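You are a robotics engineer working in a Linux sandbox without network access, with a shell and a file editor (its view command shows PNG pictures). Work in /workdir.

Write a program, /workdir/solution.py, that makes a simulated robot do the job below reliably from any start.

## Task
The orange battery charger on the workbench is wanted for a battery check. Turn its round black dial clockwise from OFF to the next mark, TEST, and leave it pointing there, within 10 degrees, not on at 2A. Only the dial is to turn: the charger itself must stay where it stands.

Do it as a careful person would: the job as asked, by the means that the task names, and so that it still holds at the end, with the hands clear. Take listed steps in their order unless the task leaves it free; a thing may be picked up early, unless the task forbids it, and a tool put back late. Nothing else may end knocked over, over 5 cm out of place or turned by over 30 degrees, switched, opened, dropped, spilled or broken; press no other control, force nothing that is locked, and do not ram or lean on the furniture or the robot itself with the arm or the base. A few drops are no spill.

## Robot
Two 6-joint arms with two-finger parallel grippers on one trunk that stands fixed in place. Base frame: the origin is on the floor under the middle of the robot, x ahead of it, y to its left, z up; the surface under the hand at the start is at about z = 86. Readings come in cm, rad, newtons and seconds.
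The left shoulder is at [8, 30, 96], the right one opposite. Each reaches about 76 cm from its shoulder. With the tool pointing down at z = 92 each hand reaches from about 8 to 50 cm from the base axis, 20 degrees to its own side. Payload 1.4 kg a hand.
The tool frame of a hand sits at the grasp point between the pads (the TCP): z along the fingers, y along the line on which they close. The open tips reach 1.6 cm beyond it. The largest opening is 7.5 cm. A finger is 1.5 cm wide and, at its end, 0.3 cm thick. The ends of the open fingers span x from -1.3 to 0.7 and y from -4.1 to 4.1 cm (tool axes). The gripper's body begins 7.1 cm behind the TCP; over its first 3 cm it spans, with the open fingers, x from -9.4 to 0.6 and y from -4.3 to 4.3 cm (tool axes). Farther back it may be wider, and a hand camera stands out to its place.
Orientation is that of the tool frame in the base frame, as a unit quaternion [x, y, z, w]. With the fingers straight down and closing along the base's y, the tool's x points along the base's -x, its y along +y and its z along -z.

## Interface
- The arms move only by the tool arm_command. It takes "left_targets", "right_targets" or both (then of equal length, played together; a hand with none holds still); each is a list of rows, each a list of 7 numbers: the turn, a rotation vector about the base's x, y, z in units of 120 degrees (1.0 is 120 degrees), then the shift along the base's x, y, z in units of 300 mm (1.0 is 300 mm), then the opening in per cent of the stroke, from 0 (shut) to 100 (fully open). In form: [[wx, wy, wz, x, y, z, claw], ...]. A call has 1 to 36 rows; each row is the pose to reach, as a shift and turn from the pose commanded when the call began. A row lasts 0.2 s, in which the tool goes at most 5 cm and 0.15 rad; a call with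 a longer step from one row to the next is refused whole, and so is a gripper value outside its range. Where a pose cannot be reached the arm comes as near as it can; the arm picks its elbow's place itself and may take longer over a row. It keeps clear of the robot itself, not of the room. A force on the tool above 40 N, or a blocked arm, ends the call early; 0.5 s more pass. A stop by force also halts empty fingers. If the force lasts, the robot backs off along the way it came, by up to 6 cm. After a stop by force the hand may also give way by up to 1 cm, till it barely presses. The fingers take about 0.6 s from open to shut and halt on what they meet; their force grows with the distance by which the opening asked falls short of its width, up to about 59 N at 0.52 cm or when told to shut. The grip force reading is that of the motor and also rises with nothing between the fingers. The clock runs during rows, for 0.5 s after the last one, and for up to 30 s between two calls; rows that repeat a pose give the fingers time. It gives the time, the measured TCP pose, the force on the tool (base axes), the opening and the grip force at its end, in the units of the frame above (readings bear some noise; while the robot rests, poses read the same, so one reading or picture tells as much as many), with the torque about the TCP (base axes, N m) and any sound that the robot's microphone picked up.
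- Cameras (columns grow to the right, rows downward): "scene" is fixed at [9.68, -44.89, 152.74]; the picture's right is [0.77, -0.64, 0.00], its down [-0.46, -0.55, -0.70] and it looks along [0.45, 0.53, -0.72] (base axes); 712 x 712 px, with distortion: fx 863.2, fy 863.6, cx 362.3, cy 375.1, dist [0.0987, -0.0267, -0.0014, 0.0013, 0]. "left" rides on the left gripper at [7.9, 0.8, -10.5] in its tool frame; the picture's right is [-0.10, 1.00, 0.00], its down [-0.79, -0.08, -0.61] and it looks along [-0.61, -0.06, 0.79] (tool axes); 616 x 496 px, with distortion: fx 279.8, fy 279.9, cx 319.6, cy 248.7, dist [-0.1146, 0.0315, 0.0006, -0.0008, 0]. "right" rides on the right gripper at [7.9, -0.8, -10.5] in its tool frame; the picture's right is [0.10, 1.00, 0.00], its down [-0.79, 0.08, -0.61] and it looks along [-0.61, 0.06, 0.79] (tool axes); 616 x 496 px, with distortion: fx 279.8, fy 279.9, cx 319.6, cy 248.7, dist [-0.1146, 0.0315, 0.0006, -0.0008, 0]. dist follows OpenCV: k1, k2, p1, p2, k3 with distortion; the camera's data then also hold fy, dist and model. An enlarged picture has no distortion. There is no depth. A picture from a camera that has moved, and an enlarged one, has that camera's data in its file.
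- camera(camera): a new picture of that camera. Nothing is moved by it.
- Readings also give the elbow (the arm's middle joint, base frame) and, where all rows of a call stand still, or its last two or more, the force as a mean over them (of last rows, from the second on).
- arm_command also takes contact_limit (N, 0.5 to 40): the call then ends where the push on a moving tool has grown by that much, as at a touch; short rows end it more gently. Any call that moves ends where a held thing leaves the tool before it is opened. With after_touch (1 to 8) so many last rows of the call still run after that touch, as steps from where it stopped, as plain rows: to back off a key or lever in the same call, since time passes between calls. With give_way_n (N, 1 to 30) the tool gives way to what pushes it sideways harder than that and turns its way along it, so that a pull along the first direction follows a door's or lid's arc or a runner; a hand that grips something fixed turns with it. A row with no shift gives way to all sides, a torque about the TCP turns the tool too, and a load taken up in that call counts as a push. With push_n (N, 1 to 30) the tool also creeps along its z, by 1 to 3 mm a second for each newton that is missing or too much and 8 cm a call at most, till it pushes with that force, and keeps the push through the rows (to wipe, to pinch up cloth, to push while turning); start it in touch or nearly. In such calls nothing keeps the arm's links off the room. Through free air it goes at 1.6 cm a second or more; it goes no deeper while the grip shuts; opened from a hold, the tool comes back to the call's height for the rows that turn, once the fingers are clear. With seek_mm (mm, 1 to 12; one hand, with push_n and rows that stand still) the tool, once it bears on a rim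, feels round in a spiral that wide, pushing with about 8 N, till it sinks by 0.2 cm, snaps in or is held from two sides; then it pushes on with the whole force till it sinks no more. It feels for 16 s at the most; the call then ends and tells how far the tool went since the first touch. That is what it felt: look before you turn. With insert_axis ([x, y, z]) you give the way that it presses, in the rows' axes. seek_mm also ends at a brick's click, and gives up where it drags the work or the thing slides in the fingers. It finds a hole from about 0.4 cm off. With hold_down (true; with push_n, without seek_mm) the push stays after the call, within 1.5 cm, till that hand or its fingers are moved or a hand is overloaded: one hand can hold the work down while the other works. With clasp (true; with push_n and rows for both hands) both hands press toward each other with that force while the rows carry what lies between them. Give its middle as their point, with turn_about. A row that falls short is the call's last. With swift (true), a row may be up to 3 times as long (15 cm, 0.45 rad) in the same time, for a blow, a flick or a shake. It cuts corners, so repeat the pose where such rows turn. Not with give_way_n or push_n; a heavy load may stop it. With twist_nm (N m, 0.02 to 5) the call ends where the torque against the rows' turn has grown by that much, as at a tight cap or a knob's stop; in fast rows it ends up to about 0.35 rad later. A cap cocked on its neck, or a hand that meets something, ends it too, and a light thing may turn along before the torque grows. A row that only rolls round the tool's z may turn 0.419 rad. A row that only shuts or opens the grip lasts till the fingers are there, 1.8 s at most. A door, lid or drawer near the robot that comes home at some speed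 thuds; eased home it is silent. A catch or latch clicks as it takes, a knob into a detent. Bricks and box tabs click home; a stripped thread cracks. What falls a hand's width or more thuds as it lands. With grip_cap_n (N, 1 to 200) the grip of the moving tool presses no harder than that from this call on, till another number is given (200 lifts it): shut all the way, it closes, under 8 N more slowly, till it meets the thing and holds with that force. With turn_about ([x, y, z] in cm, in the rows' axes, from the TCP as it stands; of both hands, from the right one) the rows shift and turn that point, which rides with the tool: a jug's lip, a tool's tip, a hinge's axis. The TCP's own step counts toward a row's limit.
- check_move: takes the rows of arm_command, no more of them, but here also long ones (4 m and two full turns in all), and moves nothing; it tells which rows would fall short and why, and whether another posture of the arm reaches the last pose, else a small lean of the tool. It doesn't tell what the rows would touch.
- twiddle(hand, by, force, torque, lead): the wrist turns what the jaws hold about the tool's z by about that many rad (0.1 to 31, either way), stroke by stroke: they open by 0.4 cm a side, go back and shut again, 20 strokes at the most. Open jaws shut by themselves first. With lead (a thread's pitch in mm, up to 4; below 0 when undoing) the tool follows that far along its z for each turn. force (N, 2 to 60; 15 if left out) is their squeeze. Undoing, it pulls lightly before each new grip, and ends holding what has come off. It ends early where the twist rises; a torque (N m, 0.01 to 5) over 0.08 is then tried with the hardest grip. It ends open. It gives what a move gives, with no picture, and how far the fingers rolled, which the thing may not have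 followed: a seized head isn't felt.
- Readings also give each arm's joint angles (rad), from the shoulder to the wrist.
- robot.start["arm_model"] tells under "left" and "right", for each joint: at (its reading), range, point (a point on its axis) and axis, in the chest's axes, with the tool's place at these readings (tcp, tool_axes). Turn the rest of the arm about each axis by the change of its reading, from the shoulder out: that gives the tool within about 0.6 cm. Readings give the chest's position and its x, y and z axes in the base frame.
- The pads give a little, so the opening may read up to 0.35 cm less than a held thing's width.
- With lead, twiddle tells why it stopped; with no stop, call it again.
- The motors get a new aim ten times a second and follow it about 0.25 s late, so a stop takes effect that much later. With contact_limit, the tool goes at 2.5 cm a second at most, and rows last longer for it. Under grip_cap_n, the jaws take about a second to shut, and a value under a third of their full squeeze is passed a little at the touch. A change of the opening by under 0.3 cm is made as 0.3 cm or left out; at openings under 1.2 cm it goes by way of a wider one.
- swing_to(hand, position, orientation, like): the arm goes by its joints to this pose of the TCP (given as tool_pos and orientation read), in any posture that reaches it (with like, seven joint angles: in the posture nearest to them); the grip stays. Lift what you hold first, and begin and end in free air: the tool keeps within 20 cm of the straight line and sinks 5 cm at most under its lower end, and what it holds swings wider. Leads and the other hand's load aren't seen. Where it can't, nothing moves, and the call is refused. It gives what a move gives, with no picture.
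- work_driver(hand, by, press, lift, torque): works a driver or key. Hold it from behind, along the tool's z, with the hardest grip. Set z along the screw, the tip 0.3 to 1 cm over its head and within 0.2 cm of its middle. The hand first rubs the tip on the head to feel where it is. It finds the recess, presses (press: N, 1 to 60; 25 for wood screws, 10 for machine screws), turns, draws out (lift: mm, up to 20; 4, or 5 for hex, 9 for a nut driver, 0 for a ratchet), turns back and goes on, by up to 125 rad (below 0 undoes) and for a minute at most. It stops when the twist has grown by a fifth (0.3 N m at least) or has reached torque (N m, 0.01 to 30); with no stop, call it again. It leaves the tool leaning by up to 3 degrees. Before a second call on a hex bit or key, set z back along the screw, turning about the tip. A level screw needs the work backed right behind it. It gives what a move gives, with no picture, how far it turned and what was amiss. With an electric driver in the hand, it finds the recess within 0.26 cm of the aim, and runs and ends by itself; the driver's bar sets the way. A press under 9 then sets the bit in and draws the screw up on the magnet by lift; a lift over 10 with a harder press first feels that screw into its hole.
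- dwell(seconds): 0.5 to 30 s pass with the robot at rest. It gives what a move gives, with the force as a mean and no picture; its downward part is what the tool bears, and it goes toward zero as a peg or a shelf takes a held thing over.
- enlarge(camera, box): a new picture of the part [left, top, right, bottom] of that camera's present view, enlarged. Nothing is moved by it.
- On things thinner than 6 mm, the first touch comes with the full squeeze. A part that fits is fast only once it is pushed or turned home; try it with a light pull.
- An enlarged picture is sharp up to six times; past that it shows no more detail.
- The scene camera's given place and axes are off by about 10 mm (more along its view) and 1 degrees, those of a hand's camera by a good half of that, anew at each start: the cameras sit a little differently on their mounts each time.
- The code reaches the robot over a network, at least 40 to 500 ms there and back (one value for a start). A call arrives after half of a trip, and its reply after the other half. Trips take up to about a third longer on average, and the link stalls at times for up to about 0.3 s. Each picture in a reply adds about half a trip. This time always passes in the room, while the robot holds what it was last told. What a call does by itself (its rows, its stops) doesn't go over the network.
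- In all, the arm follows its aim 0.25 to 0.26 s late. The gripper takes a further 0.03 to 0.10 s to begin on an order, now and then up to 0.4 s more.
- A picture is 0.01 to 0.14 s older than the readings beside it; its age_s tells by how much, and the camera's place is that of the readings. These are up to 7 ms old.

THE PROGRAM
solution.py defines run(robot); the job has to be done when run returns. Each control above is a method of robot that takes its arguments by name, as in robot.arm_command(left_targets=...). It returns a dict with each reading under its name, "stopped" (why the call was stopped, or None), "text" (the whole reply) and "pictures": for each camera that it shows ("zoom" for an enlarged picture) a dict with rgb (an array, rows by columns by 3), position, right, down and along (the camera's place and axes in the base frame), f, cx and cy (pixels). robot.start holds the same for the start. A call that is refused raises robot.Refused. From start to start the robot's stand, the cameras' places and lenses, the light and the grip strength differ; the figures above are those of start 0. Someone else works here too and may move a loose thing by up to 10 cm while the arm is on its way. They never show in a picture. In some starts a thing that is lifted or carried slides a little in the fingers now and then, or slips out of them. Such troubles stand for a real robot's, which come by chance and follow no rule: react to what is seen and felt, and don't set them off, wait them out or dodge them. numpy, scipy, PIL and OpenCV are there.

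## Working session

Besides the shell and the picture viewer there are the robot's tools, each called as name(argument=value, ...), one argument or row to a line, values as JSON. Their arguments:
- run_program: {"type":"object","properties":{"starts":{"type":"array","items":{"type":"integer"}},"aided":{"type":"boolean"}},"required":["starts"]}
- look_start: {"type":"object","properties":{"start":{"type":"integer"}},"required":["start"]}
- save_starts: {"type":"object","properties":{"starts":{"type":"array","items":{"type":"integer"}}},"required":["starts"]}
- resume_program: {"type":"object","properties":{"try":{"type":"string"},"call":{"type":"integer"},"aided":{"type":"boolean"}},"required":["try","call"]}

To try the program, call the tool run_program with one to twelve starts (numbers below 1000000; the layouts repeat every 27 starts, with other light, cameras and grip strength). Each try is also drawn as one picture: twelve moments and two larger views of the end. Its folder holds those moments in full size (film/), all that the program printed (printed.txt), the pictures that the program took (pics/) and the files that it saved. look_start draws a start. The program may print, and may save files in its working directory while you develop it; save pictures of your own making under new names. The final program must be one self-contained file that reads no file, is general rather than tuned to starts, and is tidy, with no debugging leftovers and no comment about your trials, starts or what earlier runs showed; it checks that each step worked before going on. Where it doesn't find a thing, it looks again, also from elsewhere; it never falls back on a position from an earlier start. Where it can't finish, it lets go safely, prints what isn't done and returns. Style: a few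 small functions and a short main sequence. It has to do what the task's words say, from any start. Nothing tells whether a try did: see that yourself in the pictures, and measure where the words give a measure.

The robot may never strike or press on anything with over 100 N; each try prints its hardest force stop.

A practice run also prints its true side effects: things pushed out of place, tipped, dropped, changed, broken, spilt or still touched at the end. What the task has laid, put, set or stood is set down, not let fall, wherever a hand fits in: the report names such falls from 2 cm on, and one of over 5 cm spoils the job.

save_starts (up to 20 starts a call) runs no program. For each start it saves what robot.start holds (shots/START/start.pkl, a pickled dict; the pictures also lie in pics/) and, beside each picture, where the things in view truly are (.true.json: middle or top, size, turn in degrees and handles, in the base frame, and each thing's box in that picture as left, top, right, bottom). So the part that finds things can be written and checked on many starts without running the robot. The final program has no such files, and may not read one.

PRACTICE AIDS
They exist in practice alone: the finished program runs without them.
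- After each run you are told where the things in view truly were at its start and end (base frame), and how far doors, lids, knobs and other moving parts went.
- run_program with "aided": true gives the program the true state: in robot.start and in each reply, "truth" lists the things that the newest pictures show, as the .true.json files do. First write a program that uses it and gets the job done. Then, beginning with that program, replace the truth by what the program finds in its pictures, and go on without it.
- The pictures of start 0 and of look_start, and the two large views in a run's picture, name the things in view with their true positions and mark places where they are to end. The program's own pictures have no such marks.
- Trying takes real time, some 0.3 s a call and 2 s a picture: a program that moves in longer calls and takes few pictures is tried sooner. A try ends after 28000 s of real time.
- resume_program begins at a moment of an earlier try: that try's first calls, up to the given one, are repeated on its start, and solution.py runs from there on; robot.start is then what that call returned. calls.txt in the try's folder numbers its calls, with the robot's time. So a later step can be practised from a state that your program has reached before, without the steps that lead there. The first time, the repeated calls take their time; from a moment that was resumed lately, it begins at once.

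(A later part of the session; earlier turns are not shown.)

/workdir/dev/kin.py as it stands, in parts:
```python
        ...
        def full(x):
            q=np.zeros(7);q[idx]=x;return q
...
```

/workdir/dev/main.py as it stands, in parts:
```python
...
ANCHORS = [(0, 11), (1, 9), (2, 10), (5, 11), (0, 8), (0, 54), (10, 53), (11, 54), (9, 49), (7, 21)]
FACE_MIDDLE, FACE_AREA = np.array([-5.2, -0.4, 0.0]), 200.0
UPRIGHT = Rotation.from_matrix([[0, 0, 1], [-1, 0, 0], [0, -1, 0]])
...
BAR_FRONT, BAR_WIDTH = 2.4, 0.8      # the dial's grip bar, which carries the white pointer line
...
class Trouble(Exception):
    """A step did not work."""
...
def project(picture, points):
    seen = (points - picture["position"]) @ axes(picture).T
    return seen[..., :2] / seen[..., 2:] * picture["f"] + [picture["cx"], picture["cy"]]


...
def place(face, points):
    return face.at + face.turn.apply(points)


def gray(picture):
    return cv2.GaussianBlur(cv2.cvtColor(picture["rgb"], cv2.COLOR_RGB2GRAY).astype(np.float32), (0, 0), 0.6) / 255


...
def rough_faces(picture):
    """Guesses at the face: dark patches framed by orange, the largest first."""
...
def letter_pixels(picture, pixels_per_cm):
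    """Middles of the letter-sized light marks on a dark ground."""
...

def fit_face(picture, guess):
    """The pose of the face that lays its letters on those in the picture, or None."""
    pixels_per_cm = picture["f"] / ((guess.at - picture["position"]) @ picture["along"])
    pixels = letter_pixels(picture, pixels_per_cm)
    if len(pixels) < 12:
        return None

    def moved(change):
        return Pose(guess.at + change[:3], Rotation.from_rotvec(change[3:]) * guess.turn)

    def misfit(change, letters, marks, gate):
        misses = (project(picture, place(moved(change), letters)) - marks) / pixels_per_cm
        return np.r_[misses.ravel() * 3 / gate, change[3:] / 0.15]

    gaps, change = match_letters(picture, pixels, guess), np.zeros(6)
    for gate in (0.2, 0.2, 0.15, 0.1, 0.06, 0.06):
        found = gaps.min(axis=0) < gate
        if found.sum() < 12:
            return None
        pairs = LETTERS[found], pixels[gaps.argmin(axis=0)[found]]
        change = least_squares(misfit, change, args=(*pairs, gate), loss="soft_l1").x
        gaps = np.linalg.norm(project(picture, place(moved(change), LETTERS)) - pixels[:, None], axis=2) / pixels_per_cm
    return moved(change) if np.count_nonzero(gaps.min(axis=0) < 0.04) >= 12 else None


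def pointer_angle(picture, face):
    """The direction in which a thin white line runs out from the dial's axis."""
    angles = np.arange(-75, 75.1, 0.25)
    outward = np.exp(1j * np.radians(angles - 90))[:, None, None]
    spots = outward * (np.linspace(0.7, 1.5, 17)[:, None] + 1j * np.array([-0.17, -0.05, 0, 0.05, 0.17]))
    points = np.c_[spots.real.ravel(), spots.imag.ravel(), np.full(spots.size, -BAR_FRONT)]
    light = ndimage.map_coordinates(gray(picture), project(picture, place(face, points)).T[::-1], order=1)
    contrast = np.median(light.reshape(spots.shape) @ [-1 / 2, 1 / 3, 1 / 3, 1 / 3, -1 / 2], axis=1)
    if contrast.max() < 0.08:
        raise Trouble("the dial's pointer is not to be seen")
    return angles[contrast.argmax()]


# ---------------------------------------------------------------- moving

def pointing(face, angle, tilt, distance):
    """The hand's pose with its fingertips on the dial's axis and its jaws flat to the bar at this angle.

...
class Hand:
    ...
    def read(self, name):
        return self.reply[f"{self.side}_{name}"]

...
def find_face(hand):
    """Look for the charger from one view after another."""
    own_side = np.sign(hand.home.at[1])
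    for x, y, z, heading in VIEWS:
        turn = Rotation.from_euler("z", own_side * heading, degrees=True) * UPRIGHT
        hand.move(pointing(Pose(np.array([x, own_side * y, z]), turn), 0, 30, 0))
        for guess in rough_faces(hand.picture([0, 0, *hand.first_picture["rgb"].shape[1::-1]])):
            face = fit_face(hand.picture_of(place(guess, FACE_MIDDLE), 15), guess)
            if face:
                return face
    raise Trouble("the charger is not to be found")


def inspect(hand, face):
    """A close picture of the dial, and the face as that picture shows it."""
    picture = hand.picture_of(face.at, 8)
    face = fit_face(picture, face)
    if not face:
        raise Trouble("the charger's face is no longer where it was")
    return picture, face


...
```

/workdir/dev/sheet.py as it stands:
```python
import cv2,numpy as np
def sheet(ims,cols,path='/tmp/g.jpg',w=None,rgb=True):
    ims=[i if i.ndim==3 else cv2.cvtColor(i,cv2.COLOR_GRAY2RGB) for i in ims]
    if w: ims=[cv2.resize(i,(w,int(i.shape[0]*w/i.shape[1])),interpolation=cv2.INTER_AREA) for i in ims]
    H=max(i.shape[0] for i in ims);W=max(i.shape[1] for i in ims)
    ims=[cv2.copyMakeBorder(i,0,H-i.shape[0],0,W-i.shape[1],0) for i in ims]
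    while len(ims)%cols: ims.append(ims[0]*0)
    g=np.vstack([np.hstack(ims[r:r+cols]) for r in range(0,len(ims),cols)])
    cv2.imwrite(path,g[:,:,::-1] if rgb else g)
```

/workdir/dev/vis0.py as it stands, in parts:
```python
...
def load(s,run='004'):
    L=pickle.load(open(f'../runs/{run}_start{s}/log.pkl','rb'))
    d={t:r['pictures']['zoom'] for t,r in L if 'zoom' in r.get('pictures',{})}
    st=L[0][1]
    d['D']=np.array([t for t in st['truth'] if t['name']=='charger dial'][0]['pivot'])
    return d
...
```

run_program(
  starts=[2,0,3,1],
  aided=true,
)

```text
start 2: the program ran to its end; ended at 35 s after 24 calls; force stops 0; side effects: none; picture: runs/008_start2/film.png
truly, at the start (base frame, cm): charger dial middle [67.3, -0.1, 92.9], turned to -60.0 degrees (shut -60.0, open 60.0); black charger clamp middle [49.0, 28.6, 86.9], turned -90.0 degrees; red charger clamp middle [51.0, -13.4, 86.9], turned -90.0 degrees; black charger lead middle [60.2, 27.1, 86.4]; right workbench drawer middle [56.1, -35.5, 73.5], slid to 0.0 (shut 0.0, open 56.5); yellow bolt tub middle [62.0, -38.0, 88.8], turned -90.0 degrees; brake fluid test pen middle [63.5, 28.4, 87.0], turned -90.0 degrees; test pen key middle [63.5, 34.5, 88.0], slid to -0.0 (shut 0.0, open 0.2); relay tester key middle [65.8, 46.0, 89.0], slid to -0.0 (shut 0.0, open 0.2); bench vice jaw middle [30.5, -60.0, 93.0], slid to 0.0 (shut 0.0, open 8.0); brass hose union middle [71.0, 24.1, 87.2], turned -90.0 degrees; relay tester middle [69.0, 46.0, 87.9], turned -90.0 degrees; red charger lead middle [63.8, -4.4, 86.4]; breather valve middle [75.0, 32.1, 87.2], turned -90.0 degrees; car battery middle [75.0, -38.0, 97.0], turned -90.0 degrees; fuse tester key middle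 [65.8, 58.0, 89.0], slid to -0.0 (shut 0.0, open 0.2)
truly, at the end (base frame, cm): charger dial middle [67.3, -0.1, 92.9], turned to -19.6 degrees (shut -60.0, open 60.0); black charger clamp middle [49.0, 28.6, 86.9], turned -90.0 degrees; red charger clamp middle [51.0, -13.4, 86.9], turned -90.0 degrees; right workbench drawer middle [56.1, -35.5, 73.5], slid to 0.0 (shut 0.0, open 56.5); yellow bolt tub middle [62.0, -38.0, 88.8], turned -90.0 degrees; black charger lead middle [60.2, 27.1, 86.4]; test pen key middle [63.5, 34.5, 88.0], slid to -0.0 (shut 0.0, open 0.2); brake fluid test pen middle [63.5, 28.4, 87.0], turned -90.0 degrees; bench vice jaw middle [30.5, -60.0, 93.0], slid to 0.0 (shut 0.0, open 8.0); relay tester key middle [65.8, 46.0, 89.0], slid to -0.0 (shut 0.0, open 0.2); middle workbench drawer middle [56.1, 15.0, 73.5], slid to 0.0 (shut 0.0, open 56.5); brass hose union middle [71.0, 24.1, 87.2], turned -90.0 degrees; red charger lead middle [63.8, -4.4, 86.4]; relay tester middle [69.0, 46.0, 87.9], turned -90.0 degrees; car battery middle [75.0, -38.0, 97.0], turned -90.0 degrees; breather valve middle [75.0, 32.1, 87.2], turned -90.0 degrees
truly, parts that move: charger dial turns from -60 (shut) to 60 (open) degrees: -60 at the start, -60 to -19.6 on the way, -19.6 at the end; right workbench drawer slides from 0 (shut) to 565 (open) mm: 0 at the start, 0 to 0 on the way, 0 at the end; test pen key slides from 0 (shut) to 2 (open) mm: -0 at the start, -0 to -0 on the way, -0 at the end; relay tester key slides from 0 (shut) to 2 (open) mm: -0 at the start, -0 to -0 on the way, -0 at the end; bench vice jaw slides from 0 (shut) to 80 (open) mm: 0 at the start, 0 to 0 on the way, 0 at the end; fuse tester key slides from 0 (shut)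 to 2 (open) mm: -0 at the start, -0 to -0 on the way, -0 at the end; bath start key slides from 0 (shut) to 2 (open) mm: -0 at the start, -0 to -0 on the way, -0 at the end; middle workbench drawer slides from 0 (shut) to 565 (open) mm: 0 at the start, 0 to 0 on the way, 0 at the end
The pointer is -0.8 degrees from TEST.

start 0: the program ran to its end; ended at 42 s after 31 calls; force stops 0; side effects: none; picture: runs/008_start0/film.png
truly, at the start (base frame, cm): charger dial middle [72.3, -5.1, 92.9], turned to -60.0 degrees (shut -60.0, open 60.0); black charger clamp middle [54.0, 23.6, 86.9], turned -90.0 degrees; red charger clamp middle [56.0, -18.4, 86.9], turned -90.0 degrees; black charger lead middle [65.2, 22.1, 86.4]; right workbench drawer middle [61.1, -40.5, 73.5], slid to 0.0 (shut 0.0, open 56.5); test pen key middle [68.5, 29.5, 88.0], slid to -0.0 (shut 0.0, open 0.2); brake fluid test pen middle [68.5, 23.4, 87.0], turned -90.0 degrees; yellow bolt tub middle [67.0, -43.0, 88.8], turned -90.0 degrees; relay tester key middle [70.8, 41.0, 89.0], slid to -0.0 (shut 0.0, open 0.2); middle workbench drawer middle [61.1, 10.0, 73.5], slid to 0.0 (shut 0.0, open 56.5); red charger lead middle [68.8, -9.4, 86.4]; relay tester middle [74.0, 41.0, 87.9], turned -90.0 degrees; brass hose union middle [76.0, 19.1, 87.2], turned -90.0 degrees; fuse tester key middle [70.8, 53.0, 89.0], slid to -0.0 (shut 0.0, open 0.2); left workbench drawer middle [61.1, 60.5, 73.5], slid to 0.0 (shut 0.0, open 56.5); breather valve middle [80.0, 27.1, 87.2], turned -90.0 degrees
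truly, at the end (base frame, cm): charger dial middle [72.1, -5.0, 92.9], turned to -20.0 degrees (shut -60.0, open 60.0); black charger clamp middle [54.0, 23.6, 86.9], turned -90.0 degrees; red charger clamp middle [56.0, -18.4, 86.9], turned -90.0 degrees; right workbench drawer middle [61.1, -40.5, 73.5], slid to 0.0 (shut 0.0, open 56.5); black charger lead middle [65.2, 22.2, 86.4]; yellow bolt tub middle [67.0, -43.0, 88.8], turned -90.0 degrees; test pen key middle [68.5, 29.5, 88.0], slid to -0.0 (shut 0.0, open 0.2); brake fluid test pen middle [68.5, 23.4, 87.0], turned -90.0 degrees; relay tester key middle [70.8, 41.0, 89.0], slid to -0.0 (shut 0.0, open 0.2); red charger lead middle [68.8, -9.3, 86.4]; relay tester middle [74.0, 41.0, 87.9], turned -90.0 degrees; middle workbench drawer middle [61.1, 10.0, 73.5], slid to 0.0 (shut 0.0, open 56.5); brass hose union middle [76.0, 19.1, 87.2], turned -90.0 degrees; fuse tester key middle [70.8, 53.0, 89.0], slid to -0.0 (shut 0.0, open 0.2); breather valve middle [80.0, 27.1, 87.2], turned -90.0 degrees; car battery middle [80.0, -43.0, 97.0], turned -90.0 degrees
truly, parts that move: charger dial turns from -60 (shut) to 60 (open) degrees: -60 at the start, -60 to -20 on the way, -20 at the end; right workbench drawer slides from 0 (shut) to 565 (open) mm: 0 at the start, 0 to 0 on the way, 0 at the end; test pen key slides from 0 (shut) to 2 (open) mm: -0 at the start, -0 to -0 on the way, -0 at the end; relay tester key slides from 0 (shut) to 2 (open) mm: -0 at the start, -0 to -0 on the way, -0 at the end; middle workbench drawer slides from 0 (shut) to 565 (open) mm: 0 at the start, 0 to 0 on the way, 0 at the end; fuse tester key slides from 0 (shut) to 2 (open) mm: -0 at the start, -0 to -0 on the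 way, -0 at the end; left workbench drawer slides from 0 (shut) to 565 (open) mm: 0 at the start, 0 to 0 on the way, 0 at the end; bath start key slides from 0 (shut) to 2 (open) mm: -0 at the start, -0 to -0 on the way, -0 at the end
The pointer is +0.5 degrees from TEST.

start 3: the program ran to its end; ended at 49 s after 31 calls; force stops 0; side effects: none; picture: runs/008_start3/film.png
truly, at the start (base frame, cm): charger dial middle [72.3, -5.1, 92.9], turned to -60.0 degrees (shut -60.0, open 60.0); black charger clamp middle [54.0, 23.6, 86.9], turned -90.0 degrees; red charger clamp middle [56.0, -18.4, 86.9], turned -90.0 degrees; black charger lead middle [65.2, 22.1, 86.4]; right workbench drawer middle [61.1, -40.5, 73.5], slid to 0.0 (shut 0.0, open 56.5); test pen key middle [68.5, 29.5, 88.0], slid to -0.0 (shut 0.0, open 0.2); brake fluid test pen middle [68.5, 23.4, 87.0], turned -90.0 degrees; yellow bolt tub middle [67.0, -43.0, 88.8], turned -90.0 degrees; relay tester key middle [70.8, 41.0, 89.0], slid to -0.0 (shut 0.0, open 0.2); red charger lead middle [68.8, -9.4, 86.4]; relay tester middle [74.0, 41.0, 87.9], turned -90.0 degrees; brass hose union middle [76.0, 19.1, 87.2], turned -90.0 degrees; fuse tester key middle [70.8, 53.0, 89.0], slid to -0.0 (shut 0.0, open 0.2); breather valve middle [80.0, 27.1, 87.2], turned -90.0 degrees; fuse tester middle [74.0, 53.0, 87.9], turned -90.0 degrees; car battery middle [80.0, -43.0, 97.0], turned -90.0 degrees
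truly, at the end (base frame, cm): charger dial middle [72.1, -5.0, 92.9], turned to -20.2 degrees (shut -60.0, open 60.0); red charger clamp middle [56.0, -18.4, 86.9], turned -90.0 degrees; black charger clamp middle [54.0, 23.6, 86.9], turned -90.0 degrees; right workbench drawer middle [61.1, -40.5, 73.5], slid to 0.0 (shut 0.0, open 56.5); black charger lead middle [65.2, 22.2, 86.4]; yellow bolt tub middle [67.0, -43.0, 88.8], turned -90.0 degrees; test pen key middle [68.5, 29.5, 88.0], slid to -0.0 (shut 0.0, open 0.2); brake fluid test pen middle [68.5, 23.4, 87.0], turned -90.0 degrees; relay tester key middle [70.8, 41.0, 89.0], slid to -0.0 (shut 0.0, open 0.2); red charger lead middle [68.8, -9.3, 86.4]; relay tester middle [74.0, 41.0, 87.9], turned -90.0 degrees; brass hose union middle [76.0, 19.1, 87.2], turned -90.0 degrees; fuse tester key middle [70.8, 53.0, 89.0], slid to -0.0 (shut 0.0, open 0.2); breather valve middle [80.0, 27.1, 87.2], turned -90.0 degrees; car battery middle [80.0, -43.0, 97.0], turned -90.0 degrees; fuse tester middle [74.0, 53.0, 87.9], turned -90.0 degrees
truly, parts that move: charger dial turns from -60 (shut) to 60 (open) degrees: -60 at the start, -60 to -20.2 on the way, -20.2 at the end; right workbench drawer slides from 0 (shut) to 565 (open) mm: 0 at the start, 0 to 0 on the way, 0 at the end; test pen key slides from 0 (shut) to 2 (open) mm: -0 at the start, -0 to -0 on the way, -0 at the end; relay tester key slides from 0 (shut) to 2 (open) mm: -0 at the start, -0 to -0 on the way, -0 at the end; fuse tester key slides from 0 (shut) to 2 (open) mm: -0 at the start, -0 to -0 on the way, -0 at the end; middle workbench drawer slides from 0 (shut) to 565 (open) mm: 0 at the start, 0 to 0 on the way, 0 at the end;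 bath start key slides from 0 (shut) to 2 (open) mm: -0 at the start, -0 to -0 on the way, -0 at the end; bath lid turns from 0 (shut) to 100 (open) degrees: -0 at the start, -0 to -0 on the way, -0 at the end
The pointer is -0.5 degrees from TEST.

start 1: the program ran to its end; ended at 45 s after 30 calls; force stops 0; side effects: none; picture: runs/008_start1/film.png
truly, at the start (base frame, cm): charger dial middle [67.3, 4.9, 92.9], turned to -60.0 degrees (shut -60.0, open 60.0); black charger clamp middle [49.0, 33.6, 86.9], turned -90.0 degrees; black charger lead middle [60.2, 32.1, 86.4]; yellow bolt tub middle [62.0, -33.0, 88.8], turned -90.0 degrees; brake fluid test pen middle [63.5, 33.4, 87.0], turned -90.0 degrees; red charger clamp middle [51.0, -8.4, 86.9], turned -90.0 degrees; test pen key middle [63.5, 39.5, 88.0], slid to -0.0 (shut 0.0, open 0.2); brass hose union middle [71.0, 29.1, 87.2], turned -90.0 degrees; relay tester key middle [65.8, 51.0, 89.0], slid to -0.0 (shut 0.0, open 0.2); breather valve middle [75.0, 37.1, 87.2], turned -90.0 degrees; relay tester middle [69.0, 51.0, 87.9], turned -90.0 degrees; car battery middle [75.0, -33.0, 97.0], turned -90.0 degrees; red charger lead middle [63.8, 0.6, 86.4]; steel bolt dish middle [69.0, -55.0, 87.7], turned -90.0 degrees; battery charger middle [75.9, 10.0, 95.2], turned -90.0 degrees; fuse tester key middle [65.8, 63.0, 89.0], slid to -0.0 (shut 0.0, open 0.2)
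truly, at the end (base frame, cm): charger dial middle [67.2, 5.0, 92.9], turned to -20.1 degrees (shut -60.0, open 60.0); black charger clamp middle [49.0, 33.6, 86.9], turned -90.0 degrees; yellow bolt tub middle [62.0, -33.0, 88.8], turned -90.0 degrees; black charger lead middle [60.2, 32.1, 86.4]; red charger clamp middle [51.0, -8.4, 86.9], turned -90.0 degrees; brake fluid test pen middle [63.5, 33.4, 87.0], turned -90.0 degrees; test pen key middle [63.5, 39.5, 88.0], slid to -0.0 (shut 0.0, open 0.2); brass hose union middle [71.0, 29.1, 87.2], turned -90.0 degrees; relay tester key middle [65.8, 51.0, 89.0], slid to -0.0 (shut 0.0, open 0.2); car battery middle [75.0, -33.0, 97.0], turned -90.0 degrees; breather valve middle [75.0, 37.1, 87.2], turned -90.0 degrees; relay tester middle [69.0, 51.0, 87.9], turned -90.0 degrees; steel bolt dish middle [69.0, -55.0, 87.7], turned -90.0 degrees; red charger lead middle [63.8, 0.6, 86.4]; battery charger middle [75.8, 10.0, 95.2], turned -90.0 degrees; fuse tester key middle [65.8, 63.0, 89.0], slid to -0.0 (shut 0.0, open 0.2)
truly, parts that move: charger dial turns from -60 (shut) to 60 (open) degrees: -60 at the start, -60 to -20.1 on the way, -20.1 at the end; test pen key slides from 0 (shut) to 2 (open) mm: -0 at the start, -0 to -0 on the way, -0 at the end; relay tester key slides from 0 (shut) to 2 (open) mm: -0 at the start, -0 to -0 on the way, -0 at the end; fuse tester key slides from 0 (shut) to 2 (open) mm: -0 at the start, -0 to -0 on the way, -0 at the end; bath start key slides from 0 (shut) to 2 (open) mm: -0 at the start, -0 to -0 on the way, -0 at the end; bath lid turns from 0 (shut) to 100 (open) degrees: -0 at the start, -0 to -0 on the way, -0 at the end
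The pointer is +0.0 degrees from TEST.
```

```bash
cd /workdir; cat > dev/show.py <<'E'
import sys,re
for d in sys.argv[1:]:
    print('==',d)
    out=[]
    for l in open(d+'/dev.txt'):
        l=re.sub(r' +',' ',l.rstrip())
        if l.startswith(' pointer'): out[-1]+=' ptr'+l[8:]; continue
        if l.startswith(' face'): out[-1]+=' | '+l[l.index('tip in face')+12:].replace('roll,tilt,side ',''); continue
        l=re.sub(r' [wTp]\[[^]]*\]','',l); l=re.sub(r' gap 7.\d+ \S+','',l); l=re.sub(r', 92.9\]',']',l)
        l=l.replace('DIAL -60.0','').replace('yaw -90.0','')
        out.append(l[:170] if not l.startswith(' check') else l[:110])
    print('\n'.join(out[4:-3]))
E
python dev/show.py runs/008_start{2,0,3,1}
```

```text
== runs/008_start2
9.3 l n10 d[ 10.15 -7.11 -13.27] F[-3.9, 1.4, 2.4] q [0.517, 0.597, 1.934]  [68.2, -0.1]  | [ 0.05 1.29 -10.91] [-49.3 21.3 -1. ] ptr -59.25
 check every row is in reach
13.8 l n14 d[6.03 0.13 0.94] F[1.8, 0.8, -2.4] q [0.405, 0.791, 1.658]  [68.2, -0.1]  | [-0.16 1.52 -4.54] [-60.6 25.3 -1.3] ptr -58.5
17.1 l n10 d[ 2.92 -0.25 1.44] F[0.7, 0.1, -3.0] q [0.389, 0.85, 1.475]  [68.2, -0.1]  | [ 0.07 0.08 -1.61] [-58. 25. 0.5] ptr -60.0
20.2 l n3 d[0. 0. 0.] F[0.9, -0.2, -0.7] gap 0.89 41.3 q [0.389, 0.85, 1.468] DIAL -58.3 [68.2, -0.1]  | [ 0.07 0.05 -1.55] [-57.5 25. 0.2]
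24.6 l n18 d[-0. -0.57 0.46] F[-1.9, 3.0, -3.3] gap 0.89 42.1 q [0.489, 0.874, 1.152] heard: click DIAL -21.6 [68.2, -0.1]  | [ 0.01 0.14 -1.56] [-20.7 25.5 0.6]
26.8 l n3 d[0. 0. 0.] F[-1.3, -0.5, -0.5] q [0.487, 0.876, 1.154] DIAL -19.6 [68.2, -0.1] 
28.2 l n4 d[-3.28 0.08 2.11] F[6.2, -3.3, 0.3] q [0.522, 0.73, 1.304] DIAL -19.6 [68.2, -0.1]  | [ 0.31 -2.56 -4.76] [-19.6 25.4 1.8] ptr -20.75
== runs/008_start0
8.8 l n10 d[ 15.04 -13.19 -11.18] F[-5.7, 3.3, 0.7] q [0.569, 0.782, 1.531]  [73.2, -5.1]  | [ 0.77 0.31 -9.96] [-49.3 22.5 -0.7] ptr -60.75
 check left hand would fall short: row 2 (row 2: the arm is stretched; short by 0.4 cm and 0.157 rad; no clear
 check every row is in reach
12.8 l n15 d[4.94 0.77 0.28] F[1.8, 0.1, -3.1] q [0.489, 0.981, 1.328]  [73.2, -5.1]  | [-0.02 1.93 -4.55] [-62.3 21.8 -2. ] ptr -58.75
16.1 l n10 d[ 2.78 -0.12 2.08] F[-6.6, 3.8, -1.1] q [0.473, 1.038, 1.112]  [73.2, -5.1]  | [ 0.14 -0.77 -1.72] [-58.9 20.8 0.2] ptr -60.25
19.0 l n11 d[ 0.12 0.15 -0.78] F[-1.6, 1.6, -2.3] q [0.468, 1.059, 1.124]  [73.2, -5.1]  | [-0.05 0.29 -1.64] [-60.4 21.1 0.1] ptr -61.5
21.9 l n11 d[-0.03 -0.05 0.27] F[-3.3, 2.3, -1.8] q [0.466, 1.061, 1.122]  [73.2, -5.1]  | [ 0.01 0.26 -1.59] [-61.2 21.1 -0.2] ptr -59.5
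24.5 l n10 d[-0.08 -0. 0.28] F[-7.5, 3.6, -1.9] q [0.469, 1.054, 1.115]  [73.2, -5.1]  | [ 0.02 0.06 -1.67] [-59.5 21.2 0. ] ptr -61.0
27.9 l n3 d[0. 0. 0.] F[4.1, -1.5, 0.6] gap 0.9 45.0 q [0.471, 1.052, 1.114] DIAL -59.5 [73.2, -5.1]  | [-0.01 0.08 -1.66] [-59.3 20.9 -0.2]
32.4 l n19 d[-0.04 -0.54 0.51] F[-6.1, 4.2, -4.8] gap 0.9 44.5 q [0.553, 1.154, 0.675] heard: click DIAL -21.0 [73.0, -5.0] yaw -91.0 | [-0.03 -0.01 -1.64] [-20.9 20.9 -0.3]
34.1 l n3 d[0. 0. 0.] F[1.8, -0.9, -0.4] q [0.555, 1.152, 0.654] DIAL -20.0 [73.0, -5.0] yaw -91.0
35.4 l n4 d[-3.45 0.08 1.82] F[-0.2, 0.8, 0.1] q [0.59, 0.949, 0.963] DIAL -20.0 [73.0, -5.0] yaw -91.0 | [ 0.24 -2.56 -5.17] [-19.3 20.6 0.2] ptr -19.5
== runs/008_start3
10.9 l n11 d[ 15.45 -12.87 -9.2 ] F[-4.1, 2.8, 1.4] q [0.579, 0.771, 1.515]  [73.2, -5.1]  | [ 0.07 -0.5 -8.94] [-48.1 21. 0.1] ptr -59.0
 check left hand would fall short: row 2 (row 2: the arm is stretched; short by 0.2 cm and 0.105 rad; no clear
 check every row is in reach
15.3 l n14 d[ 3.97 0.28 -0.48] F[0.7, 0.3, -1.6] q [0.515, 0.946, 1.36]  [73.2, -5.1]  | [-0.33 1.66 -4.69] [-60.3 21.1 -1.4] ptr -58.5
19.1 l n10 d[ 2.95 -0.21 1.83] F[-3.2, 2.0, -0.7] q [0.489, 1.019, 1.127]  [73.2, -5.1]  | [-0.24 -0.9 -1.54] [-58.5 20.9 1. ] ptr -59.75
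22.6 l n11 d[-0.06 -0.27 -0.89] F[-3.2, 2.4, -1.2] q [0.492, 1.04, 1.122]  [73.2, -5.1]  | [-0.07 0.25 -1.55] [-59.9 21. -0.6] ptr -60.25
25.9 l n11 d[-0.11 -0.05 0.23] F[0.2, 0.1, -2.4] q [0.492, 1.038, 1.143]  [73.2, -5.1]  | [ 0.08 0.69 -1.86] [-60.1 21.6 -0.7] ptr -60.0
29.3 l n11 d[0.15 0.1 0.68] F[-1.3, 0.5, -2.9] q [0.492, 1.033, 1.14]  [73.2, -5.1]  | [-0.05 0.11 -1.64] [-59.7 21.1 0.6] ptr -61.25
32.9 l n3 d[0. 0. 0.] F[-0.2, 0.1, 0.0] gap 0.89 38.3 q [0.492, 1.033, 1.14] DIAL -59.6 [73.2, -5.1]  | [-0.04 0.05 -1.63] [-59.8 20.9 0.3]
37.9 l n19 d[-0.02 -0.55 0.55] F[-4.2, 4.8, -4.4] gap 0.89 38.4 q [0.569, 1.162, 0.623] heard: click DIAL -20.8 [73.1, -5.0] yaw -91.0 | [-0.03 -0.04 -1.65] [-21.2 21.7 0.4]
40.1 l n3 d[0. 0. 0.] F[-1.9, 1.4, -1.2] q [0.574, 1.161, 0.604] DIAL -20.2 [73.1, -5.0] yaw -91.0
41.7 l n4 d[-3.44 -0.02 1.84] F[10.1, -7.6, 1.1] q [0.609, 0.958, 0.911] DIAL -20.2 [73.1, -5.0] yaw -91.0 | [ 0.22 -2.82 -4.84] [-19.5 21.1 1.2] ptr -20.5
== runs/008_start1
9.6 l n10 d[ 10.34 -3.32 -11.36] F[-1.4, 0.0, 3.3] q [0.428, 0.515, 2.032]  [68.2, 4.9]  | [ 0.91 0.37 -9.8 ] [-50.8 22.1 -1.1] ptr -59.75
 check every row is in reach
13.8 l n14 d[4.88 0.91 0.42] F[-0.6, 0.5, -2.1] q [0.318, 0.695, 1.824]  [68.2, 4.9]  | [-0.15 1.33 -4.6 ] [-60.9 25.8 -1.5] ptr -58.75
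17.2 l n10 d[ 2.85 -0.29 1.47] F[-0.3, 1.1, -2.0] q [0.309, 0.75, 1.669]  [68.2, 4.9]  | [-0.06 0.14 -1.84] [-57.6 28.2 1.1] ptr -63.25
20.7 l n13 d[ 0.12 -0.07 0.03] F[0.1, 0.7, -3.6] q [0.318, 0.773, 1.698]  [68.2, 4.9]  | [ 0.15 0.15 -1.49] [-64.2 22.2 -0.3] ptr -61.5
23.6 l n10 d[-0.11 0.18 0.21] F[-0.7, 0.9, -1.8] q [0.304, 0.754, 1.676]  [68.2, 4.9]  | [ 0.02 -0.3 -1.57] [-61.6 24.7 0.1] ptr -61.0
26.5 l n10 d[-0.07 0.02 -0.29] F[0.3, 1.3, -2.3] q [0.304, 0.752, 1.677]  [68.2, 4.9]  | [-0.01 -0.01 -1.71] [-61.5 25. -0.8] ptr -59.75
29.8 l n3 d[0. 0. 0.] F[-1.3, 1.7, 1.4] gap 0.9 37.1 q [0.304, 0.752, 1.676]  [68.2, 4.9]  | [-0. 0.08 -1.71] [-60.3 24.8 -0.4]
34.5 l n19 d[-0.05 -0.6 0.55] F[0.6, 1.7, -4.5] gap 0.9 37.7 q [0.424, 0.714, 1.454] heard: click DIAL -20.9 [68.1, 5.0]  | [-0.09 0.03 -1.65] [-20.6 23.7 -0. ]
36.4 l n3 d[0. 0. 0.] F[1.0, 0.5, -3.1] q [0.426, 0.712, 1.449] DIAL -20.1 [68.1, 5.0] 
37.9 l n4 d[-3.45 0.1 1.82] F[4.6, -3.5, -0.3] q [0.456, 0.571, 1.587] DIAL -20.1 [68.1, 5.0]  | [ 0.02 -2.37 -5.13] [-19.7 24.2 0.3] ptr -20.0
```

```bash
cd /workdir/dev; cat > t3.py <<'E'
import sys,pickle,numpy as np,cv2
import main as m
from scipy.spatial.transform import Rotation as R
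from sheet import sheet
np.set_printoptions(precision=2,suppress=True,linewidth=200)
def pics(d):
    st,L=pickle.load(open(f'../runs/{d}/log.pkl','rb'))
    return [r['pictures']['zoom'] for n,k,r in L if n=='enlarge']
def stat(p,f):
    ppc=p['f']/((f.at-p['position'])@p['along'])
    px=m.letter_pixels(p,ppc);pr=m.project(p,m.place(f,m.LETTERS))
    g=np.linalg.norm(pr-px[:,None],axis=2).min(0)/ppc
    return px,pr,g
if __name__=='__main__':
    ims=[]
    for d in sys.argv[1:]:
        P=pics(d)
        f=next(m.rough_faces(P[2]))
        for p in P[3:]:
            f=m.fit_face(p,f);px,pr,g=stat(p,f)
            print(d,f.at,np.degrees((f.turn*m.UPRIGHT.inv()).as_rotvec()),(g<.04).sum(),(g<.1).sum(),(g[:12]<.04).sum(),m.pointer_angle(p,f))
            im=p['rgb'].copy()
            for a in px: cv2.circle(im,tuple(a.round().astype(int)),2,(255,0,0),-1)
            for a,e in zip(pr,g): cv2.circle(im,tuple(a.round().astype(int)),6,(0,255,0) if e<.04 else (255,0,255),1)
            ims.append(im)
    sheet(ims[2:6],2)
E
python t3.py 008_start1
```

```text
008_start1 [67.73  3.57 93.84] [-0.64 -0.75 -2.39] 53 53 12 -61.25
008_start1 [67.43  4.7  94.2 ] [ 0.28 -2.22 -1.99] 17 17 12 -59.75
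008_start1 [67.15  4.69 94.16] [ 0.6  -2.83 -2.14] 21 22 11 -58.75
008_start1 [67.26  4.75 94.1 ] [-0.34 -3.54  1.19] 13 13 12 -63.25
008_start1 [67.11  4.77 94.04] [ 0.51 -2.54 -1.4 ] 12 13 12 -61.5
008_start1 [67.15  4.81 94.03] [ 0.59 -2.61 -1.65] 16 17 12 -61.0
008_start1 [67.16  4.82 94.04] [ 0.66 -3.05 -2.  ] 13 13 12 -59.75Traceback (most recent call last):
  File "/workdir/dev/t3.py", line 21, in <module>
    print(d,f.at,np.degrees((f.turn*m.UPRIGHT.inv()).as_rotvec()),(g<.04).sum(),(g<.1).sum(),(g[:12]<.04).sum(),m.pointer_angle(p,f))
                                                                                                                ~~~~~~~~~~~~~~~^^^^^
  File "/workdir/dev/main.py", line 180, in pointer_angle
    raise Trouble("the dial's pointer is not to be seen")
main.Trouble: the dial's pointer is not to be seen
```

View /tmp/g.jpg

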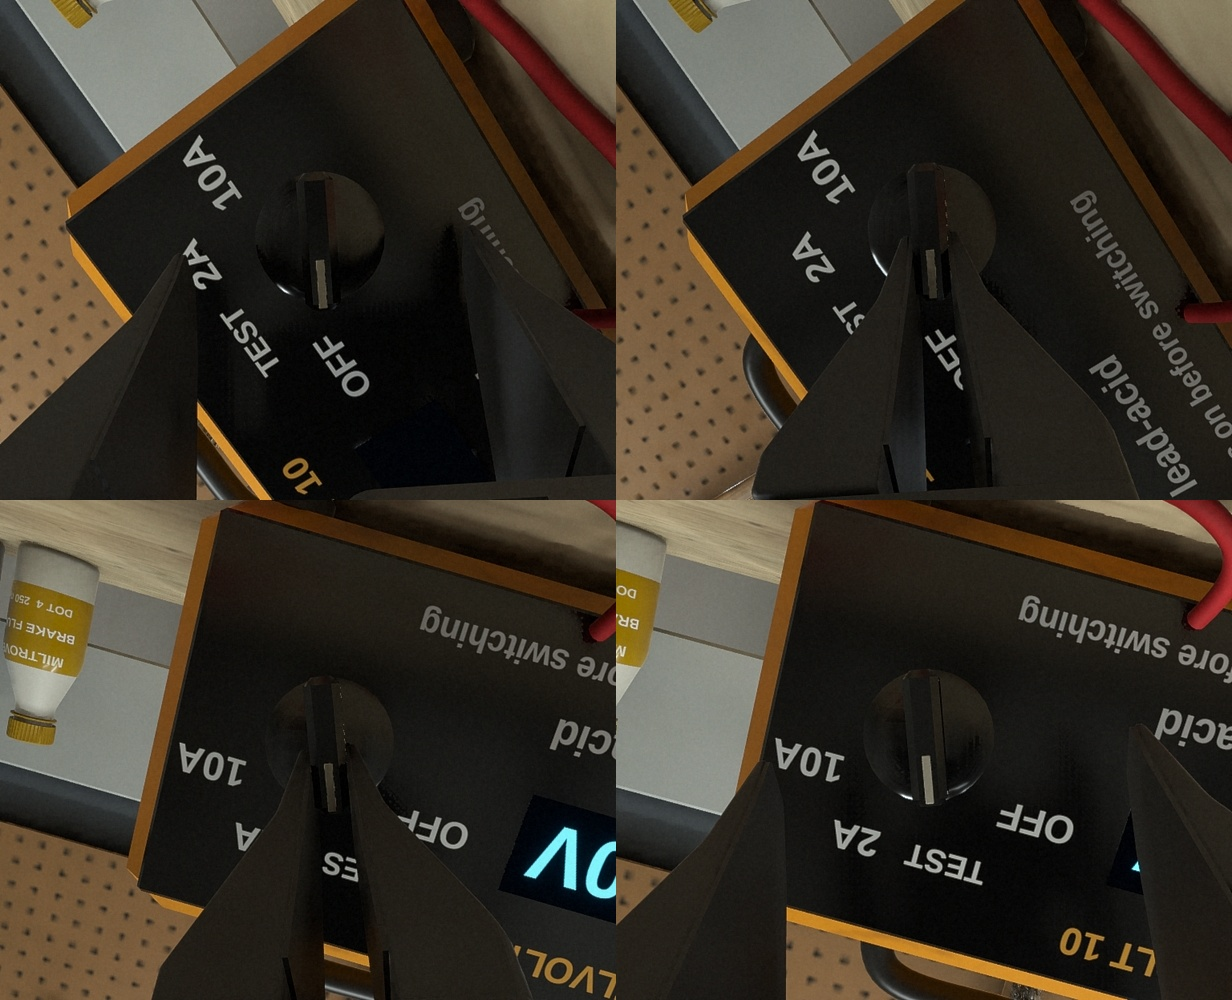

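```bash
cd /workdir/dev; python - <<'E'
s=open('t3.py').read()
s=s.replace("m.pointer_angle(p,f))","ptr(p,f))").replace("if __name__","def ptr(p,f):\n    try: return m.pointer_angle(p,f)\n    except m.Trouble: return None\nif __name__").replace("sheet(ims[2:6],2)","sheet([ims[i] for i in (1,3,4,7)],2)")
open('t3.py','w').write(s)
E
python t3.py 008_start1 008_start0 008_start3
```

```text
008_start1 [67.73  3.57 93.84] [-0.64 -0.75 -2.39] 53 53 12 -61.25
008_start1 [67.43  4.7  94.2 ] [ 0.28 -2.22 -1.99] 17 17 12 -59.75
008_start1 [67.15  4.69 94.16] [ 0.6  -2.83 -2.14] 21 22 11 -58.75
008_start1 [67.26  4.75 94.1 ] [-0.34 -3.54  1.19] 13 13 12 -63.25
008_start1 [67.11  4.77 94.04] [ 0.51 -2.54 -1.4 ] 12 13 12 -61.5
008_start1 [67.15  4.81 94.03] [ 0.59 -2.61 -1.65] 16 17 12 -61.0
008_start1 [67.16  4.82 94.04] [ 0.66 -3.05 -2.  ] 13 13 12 -59.75
008_start1 [67.15  4.83 94.02] [ 0.55 -2.81 -2.09] 25 25 7 None
008_start1 [67.33  4.7  94.09] [ 0.13 -1.9  -2.75] 21 22 8 -20.0
008_start1 [67.5   4.56 94.11] [ 0.03 -1.97 -2.57] 25 26 12 -20.0
008_start0 [72.03 -6.39 93.95] [-0.6  -1.1  -2.03] 55 55 12 -60.75
008_start0 [71.89 -5.48 94.11] [-0.27 -2.2  -1.3 ] 17 18 12 -60.75
008_start0 [71.53 -5.62 94.19] [ 0.04 -2.91 -1.53] 24 25 10 -58.75
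008_start0 [71.68 -5.5  93.96] [ 0.11 -2.87 -1.41] 20 21 12 -60.25
008_start0 [71.63 -5.55 93.98] [ 0.14 -2.84 -1.31] 13 13 12 -61.5
008_start0 [71.6  -5.53 94.02] [ 0.16 -2.94 -1.41] 13 13 12 -59.5
008_start0 [71.64 -5.51 93.99] [ 0.14 -2.96 -1.43] 14 15 12 -61.0
008_start0 [71.63 -5.54 94.01] [ 0.07 -2.89 -1.56] 25 26 7 -61.25
008_start0 [71.72 -5.31 93.82] [-0.09 -2.51 -2.75] 20 21 8 -19.75
008_start0 [71.86 -5.35 93.83] [-0.25 -2.31 -2.69] 25 25 12 -19.5
008_start3 [73.9  -5.09 95.36] [-1.45 -2.99  1.25] 55 55 12 -60.5
008_start3 [72.73 -5.48 94.77] [-2.19 -2.82  1.58] 19 19 12 -59.0
008_start3 [72.4  -5.96 94.85] [-1.97 -3.    1.2 ] 25 27 10 -58.5
008_start3 [72.52 -6.12 94.65] [-1.93 -2.89  1.32] 23 24 12 -59.75
008_start3 [72.46 -6.12 94.66] [-1.93 -3.01  1.3 ] 15 16 11 -60.25
008_start3 [72.46 -6.06 94.73] [-1.87 -3.42  1.14] 14 14 10 -60.0
008_start3 [72.46 -6.07 94.75] [-1.99 -2.79  1.49] 16 16 12 -61.25
008_start3 [72.46 -6.06 94.74] [-1.98 -2.93  1.23] 28 28 7 -60.75
008_start3 [72.78 -5.53 94.68] [-1.74 -3.45  0.91] 23 24 7 -20.5
008_start3 [72.65 -5.62 94.64] [-2.07 -2.99  1.08] 24 24 12 -20.5
```

View /tmp/g.jpg

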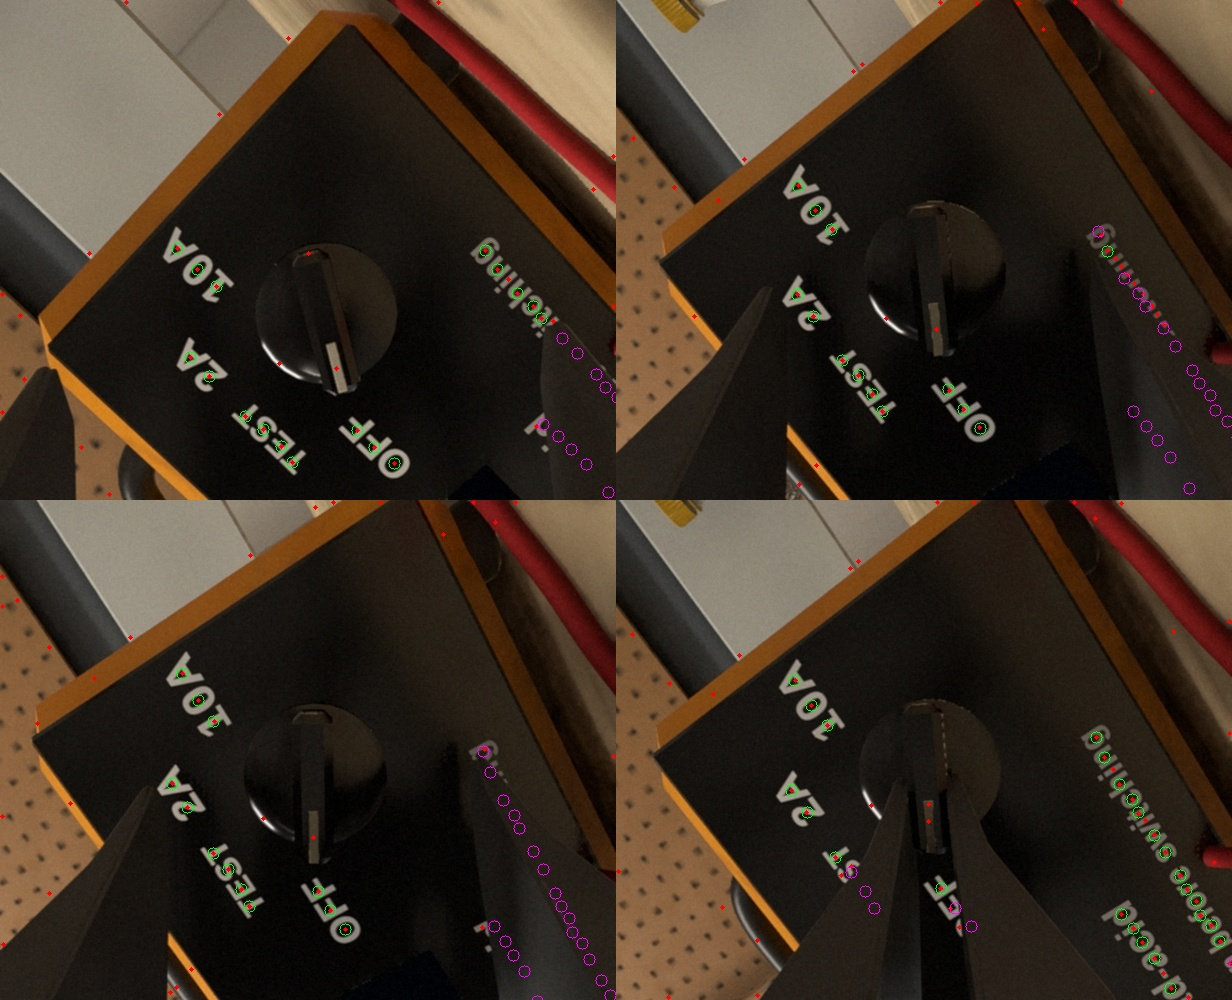

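```bash
cd /workdir/dev; python - <<'E'
s=open('main.py').read()
s=s.replace('''def fit_face(picture, guess):
    """The pose of the face that lays its letters on those in the picture, or None."""''','''def fit_face(picture, guess, doubt):
    """The pose that lays the face's letters on those in the picture, or None. The guess may be askew by doubt (rad)."""''')
s=s.replace("change[3:] / 0.15]","change[3:] / doubt]")
s=s.replace("if len(pixels) < 12:","if len(pixels) < FEWEST_LETTERS:").replace("if found.sum() < 12:","if found.sum() < FEWEST_LETTERS:").replace("< 0.04) >= 12 else","< 0.04) >= FEWEST_LETTERS else")
s=s.replace("FACE_MIDDLE, FACE_AREA =","FEWEST_LETTERS = 9\nFACE_MIDDLE, FACE_AREA =")
s=s.replace("15), guess)","15), guess, doubt=0.15)").replace("face = fit_face(picture, face)","face = fit_face(picture, face, doubt=0.015)")
a=s.index("def pointer_angle"); b=s.index("# ---------------------------------------------------------------- moving")
s=s[:a]+'''def pointer_angle(picture, face):
    """The direction of the thin white line that runs out from near the dial's axis."""
    angles = np.arange(-75, 75.1, 0.25)
    along = np.linspace(0.65, 1.55, 19)[:, None]
    across = np.array([-0.19, -0.13, -0.05, 0, 0.05, 0.13, 0.19])
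    offsets = np.linspace(-0.12, 0.12, 25)[:, None, None]
    spots = np.exp(1j * np.radians(angles - 90))[:, None, None, None] * (along + 1j * (across + offsets))
    points = np.c_[spots.real.ravel(), spots.imag.ravel(), np.full(spots.size, -BAR_FRONT)]
    light = ndimage.map_coordinates(gray(picture), project(picture, place(face, points)).T[::-1], order=1)
    contrast = (np.log(light + 0.03).reshape(spots.shape) @ (np.array([-3, -3, 4, 4, 4, -3, -3]) / 12)).mean(axis=2).max(axis=1)
    if contrast.max() < 0.3:
        raise Trouble("the dial's pointer is not to be seen")
    global CONTRAST; CONTRAST = contrast.max(), contrast[abs(angles - angles[contrast.argmax()]) > 25].max()
    return angles[contrast.argmax()]


'''+s[b:]
open('main.py','w').write(s)
E
cat > t4.py <<'E'
import sys,pickle,glob,numpy as np,time
import main as m
from t3 import stat,ptr
for d in sys.argv[1:]:
    st,L=pickle.load(open(f'../runs/{d}/log.pkl','rb'))
    P=[];now=-60;gap=7.5
    for n,k,r in L:
        for t in r.get('truth',[]):
            if t['name']=='charger dial': now=t['now']
        gap=r.get('left_finger_gap',gap)
        if n=='enlarge': P.append((r['pictures']['zoom'],now,gap))
    f=next(m.rough_faces(P[2][0]));o=[]
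    for i,(p,now,gap) in enumerate(P[3:]):
        f=m.fit_face(p,f,.015 if i else .15);px,pr,g=stat(p,f)
        t=time.time();a=ptr(p,f) if gap>5 else None
        o.append(f"{np.degrees((f.turn*m.UPRIGHT.inv()).as_rotvec()).round(1)}{(g<.04).sum()} "+(f"{a-now:+.1f} c{m.CONTRAST[0]:.1f}/{m.CONTRAST[1]:.1f}" if a is not None else '-'))
    print(d,' '.join(o))
E
python t4.py 008_start{0,1,2,3} 007_start{0,2,3} 005_start2
```

```text
008_start0 [-0.6 -1.1 -2. ]55 +0.8 c0.9/0.0 [-0.3 -1.9 -1.5]17 +0.0 c1.6/0.2 [ 0.  -2.8 -1.5]24 +0.8 c1.5/0.2 [ 0.1 -2.9 -1.4]20 +0.0 c1.1/0.1 [ 0.2 -2.9 -1.4]13 -0.8 c1.1/0.1 [ 0.2 -2.9 -1.4]13 +0.8 c1.0/0.1 [ 0.1 -2.9 -1.4]14 +0.0 c1.0/0.1 [ 0.1 -2.9 -1.6]25 - [-0.1 -2.5 -2.7]20 - [-0.2 -2.4 -2.7]25 +0.0 c1.4/0.1
008_start1 [-0.6 -0.7 -2.4]53 -1.0 c0.8/0.0 [ 0.2 -1.9 -2. ]17 +0.5 c1.5/0.2 [ 0.6 -2.6 -2.1]21 -0.5 c1.1/0.1 [ 0.6 -2.6 -2.1]13 +0.8 c0.7/0.1 [ 0.6 -2.6 -1.8]12 +3.0 c1.0/0.1 [ 0.6 -2.6 -1.7]16 -0.2 c0.8/0.2 [ 0.6 -2.7 -1.9]13 +0.2 c0.7/0.2 [ 0.5 -2.8 -2.1]25 - [ 0.1 -2.  -2.7]21 - [ 0.  -2.  -2.6]25 -0.1 c1.3/0.1
008_start2 [-0.1  2.1 -0.8]55 -0.5 c0.9/0.0 [-0.1  2.  -1.1]24 +1.0 c1.6/0.2 [-0.   1.7 -1.5]24 -0.2 c1.2/0.1 [-0.   1.7 -1.5]15 -0.5 c0.9/0.1 [-0.1  1.7 -1.5]28 - [-0.2  1.6 -1.1]22 - [-0.2  1.7 -0.9]23 +2.6 c1.4/0.0
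008_start3 [-1.4 -3.   1.3]55 +0.8 c0.9/0.0 [-2.2 -2.9  1.4]19 +0.5 c1.5/0.1 [-2.  -3.   1.2]25 +0.0 c1.4/0.2 [-1.9 -2.9  1.3]23 +0.0 c1.1/0.1 [-1.9 -3.   1.3]15 -0.2 c1.0/0.1 [-1.9 -3.2  1.3]14 +0.8 c1.0/0.1 [-2.  -3.   1.4]16 -0.2 c1.0/0.2 [-2.  -2.9  1.2]28 - [-1.8 -3.4  1. ]23 - [-2.1 -3.1  1.1]24 +0.4 c1.4/0.0
007_start0 [-0.6 -1.3 -2. ]55 -0.2 c0.9/0.0 [-0.3 -2.1 -1.4]15 +0.0 c1.7/0.2 [-0.  -2.8 -1.3]17 +0.5 c1.7/0.2 [ 0.1 -2.8 -1.2]17 -1.5 c1.5/0.2 [ 0.1 -2.6 -1.5]14 +2.2 c1.4/0.1 [-0.  -2.8 -0.8]13 +1.5 c1.3/0.1 [ 0.1 -2.6 -1.6]16 +2.0 c1.4/0.1 [ 0.2 -3.1 -1.6]13 +1.0 c1.4/0.1 [ 0.2 -3.1 -1.6]12 +2.0 c1.4/0.1 [-0.  -2.9 -1.2]13 +1.2 c1.4/0.1 [ 0.  -3.  -1.3]12 +0.0 c1.5/0.1 [ 0.1 -3.  -1.3]12 +0.2 c1.5/0.2 [ 0.1 -3.1 -1.3]12 -1.2 c1.3/0.1 [ 0.1 -3.  -1.3]25 - [-0.1 -2.4 -2.9]17 - [-0.1 -2.5 -2.9]18 - [-0.3 -2.2 -2.9]26 +1.0 c1.3/0.2
007_start2 [-0.1  2.  -0.8]55 -0.5 c1.0/0.0 [-0.1  2.1 -1.1]24 -0.2 c1.7/0.2 [-0.   2.  -1.2]14 +0.5 c1.4/0.1 [ 0.   2.  -1.1]14 +0.5 c1.4/0.1 [-0.   1.9 -1.2]19 -0.2 c1.3/0.1 [-0.1  1.4 -1. ]14 -1.0 c1.1/0.1 [-0.   1.2 -1.2]14 +1.0 c0.8/0.2 [-0.   1.2 -1.2]14 +0.2 c0.8/0.2 [-0.   1.9 -1. ]18 -0.5 c1.1/0.1 [-0.  2. -1.]16 -0.5 c1.1/0.2 [-0.   1.8 -1.1]13 +0.0 c0.8/0.2 [-0.   1.7 -1.3]16 -0.5 c0.7/0.1 [-0.1  1.6 -1.4]13 -0.8 c0.8/0.1 [-0.   1.7 -1.4]14 -0.2 c0.9/0.1 [-0.2  1.7 -1.5]29 - [-0.2  1.7 -1. ]21 - [-0.3  1.7 -0.9]26 -0.3 c1.4/0.1
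007_start3 [-1.5 -3.   1.3]55 +1.0 c0.9/0.0 [-2.1 -2.9  1.1]19 +0.5 c1.6/0.1 [-2.1 -2.9  1.3]18 +0.2 c1.6/0.2 [-2.1 -2.8  1.4]15 +1.2 c1.5/0.2 [-2.  -2.8  1.5]20 +1.0 c1.1/0.1 [-2.  -2.9  1.4]15 -1.8 c1.3/0.1 [-2.  -2.8  1.5]15 +1.2 c1.3/0.1 [-2.  -2.9  1.4]28 - [-1.8 -2.9  1.5]21 - [-1.8 -3.1  1.7]19 - [-2.  -3.   1.5]27 -0.4 c1.4/0.2
005_start2 [-0.1  2.  -0.8]55 -0.5 c1.0/0.0 [-0.1  2.2 -1.2]24 +1.0 c1.6/0.2 [-0.1  2.  -1. ]15 +0.2 c1.4/0.1 [ 0.  2. -1.]15 +0.2 c1.4/0.1 [-0.   1.9 -1.1]18 -0.2 c1.3/0.1 [-0.   2.  -1.2]16 -0.2 c1.1/0.1 [-0.1  2.  -1.2]13 +0.0 c0.9/0.1 [-0.1  1.9 -1.2]14 +0.2 c1.0/0.2 [-0.1  1.8 -0.6]30 - [-0.2  1.9 -0.1]23 - [-0.3  1.8 -0.1]29 -0.2 c1.3/0.1
```

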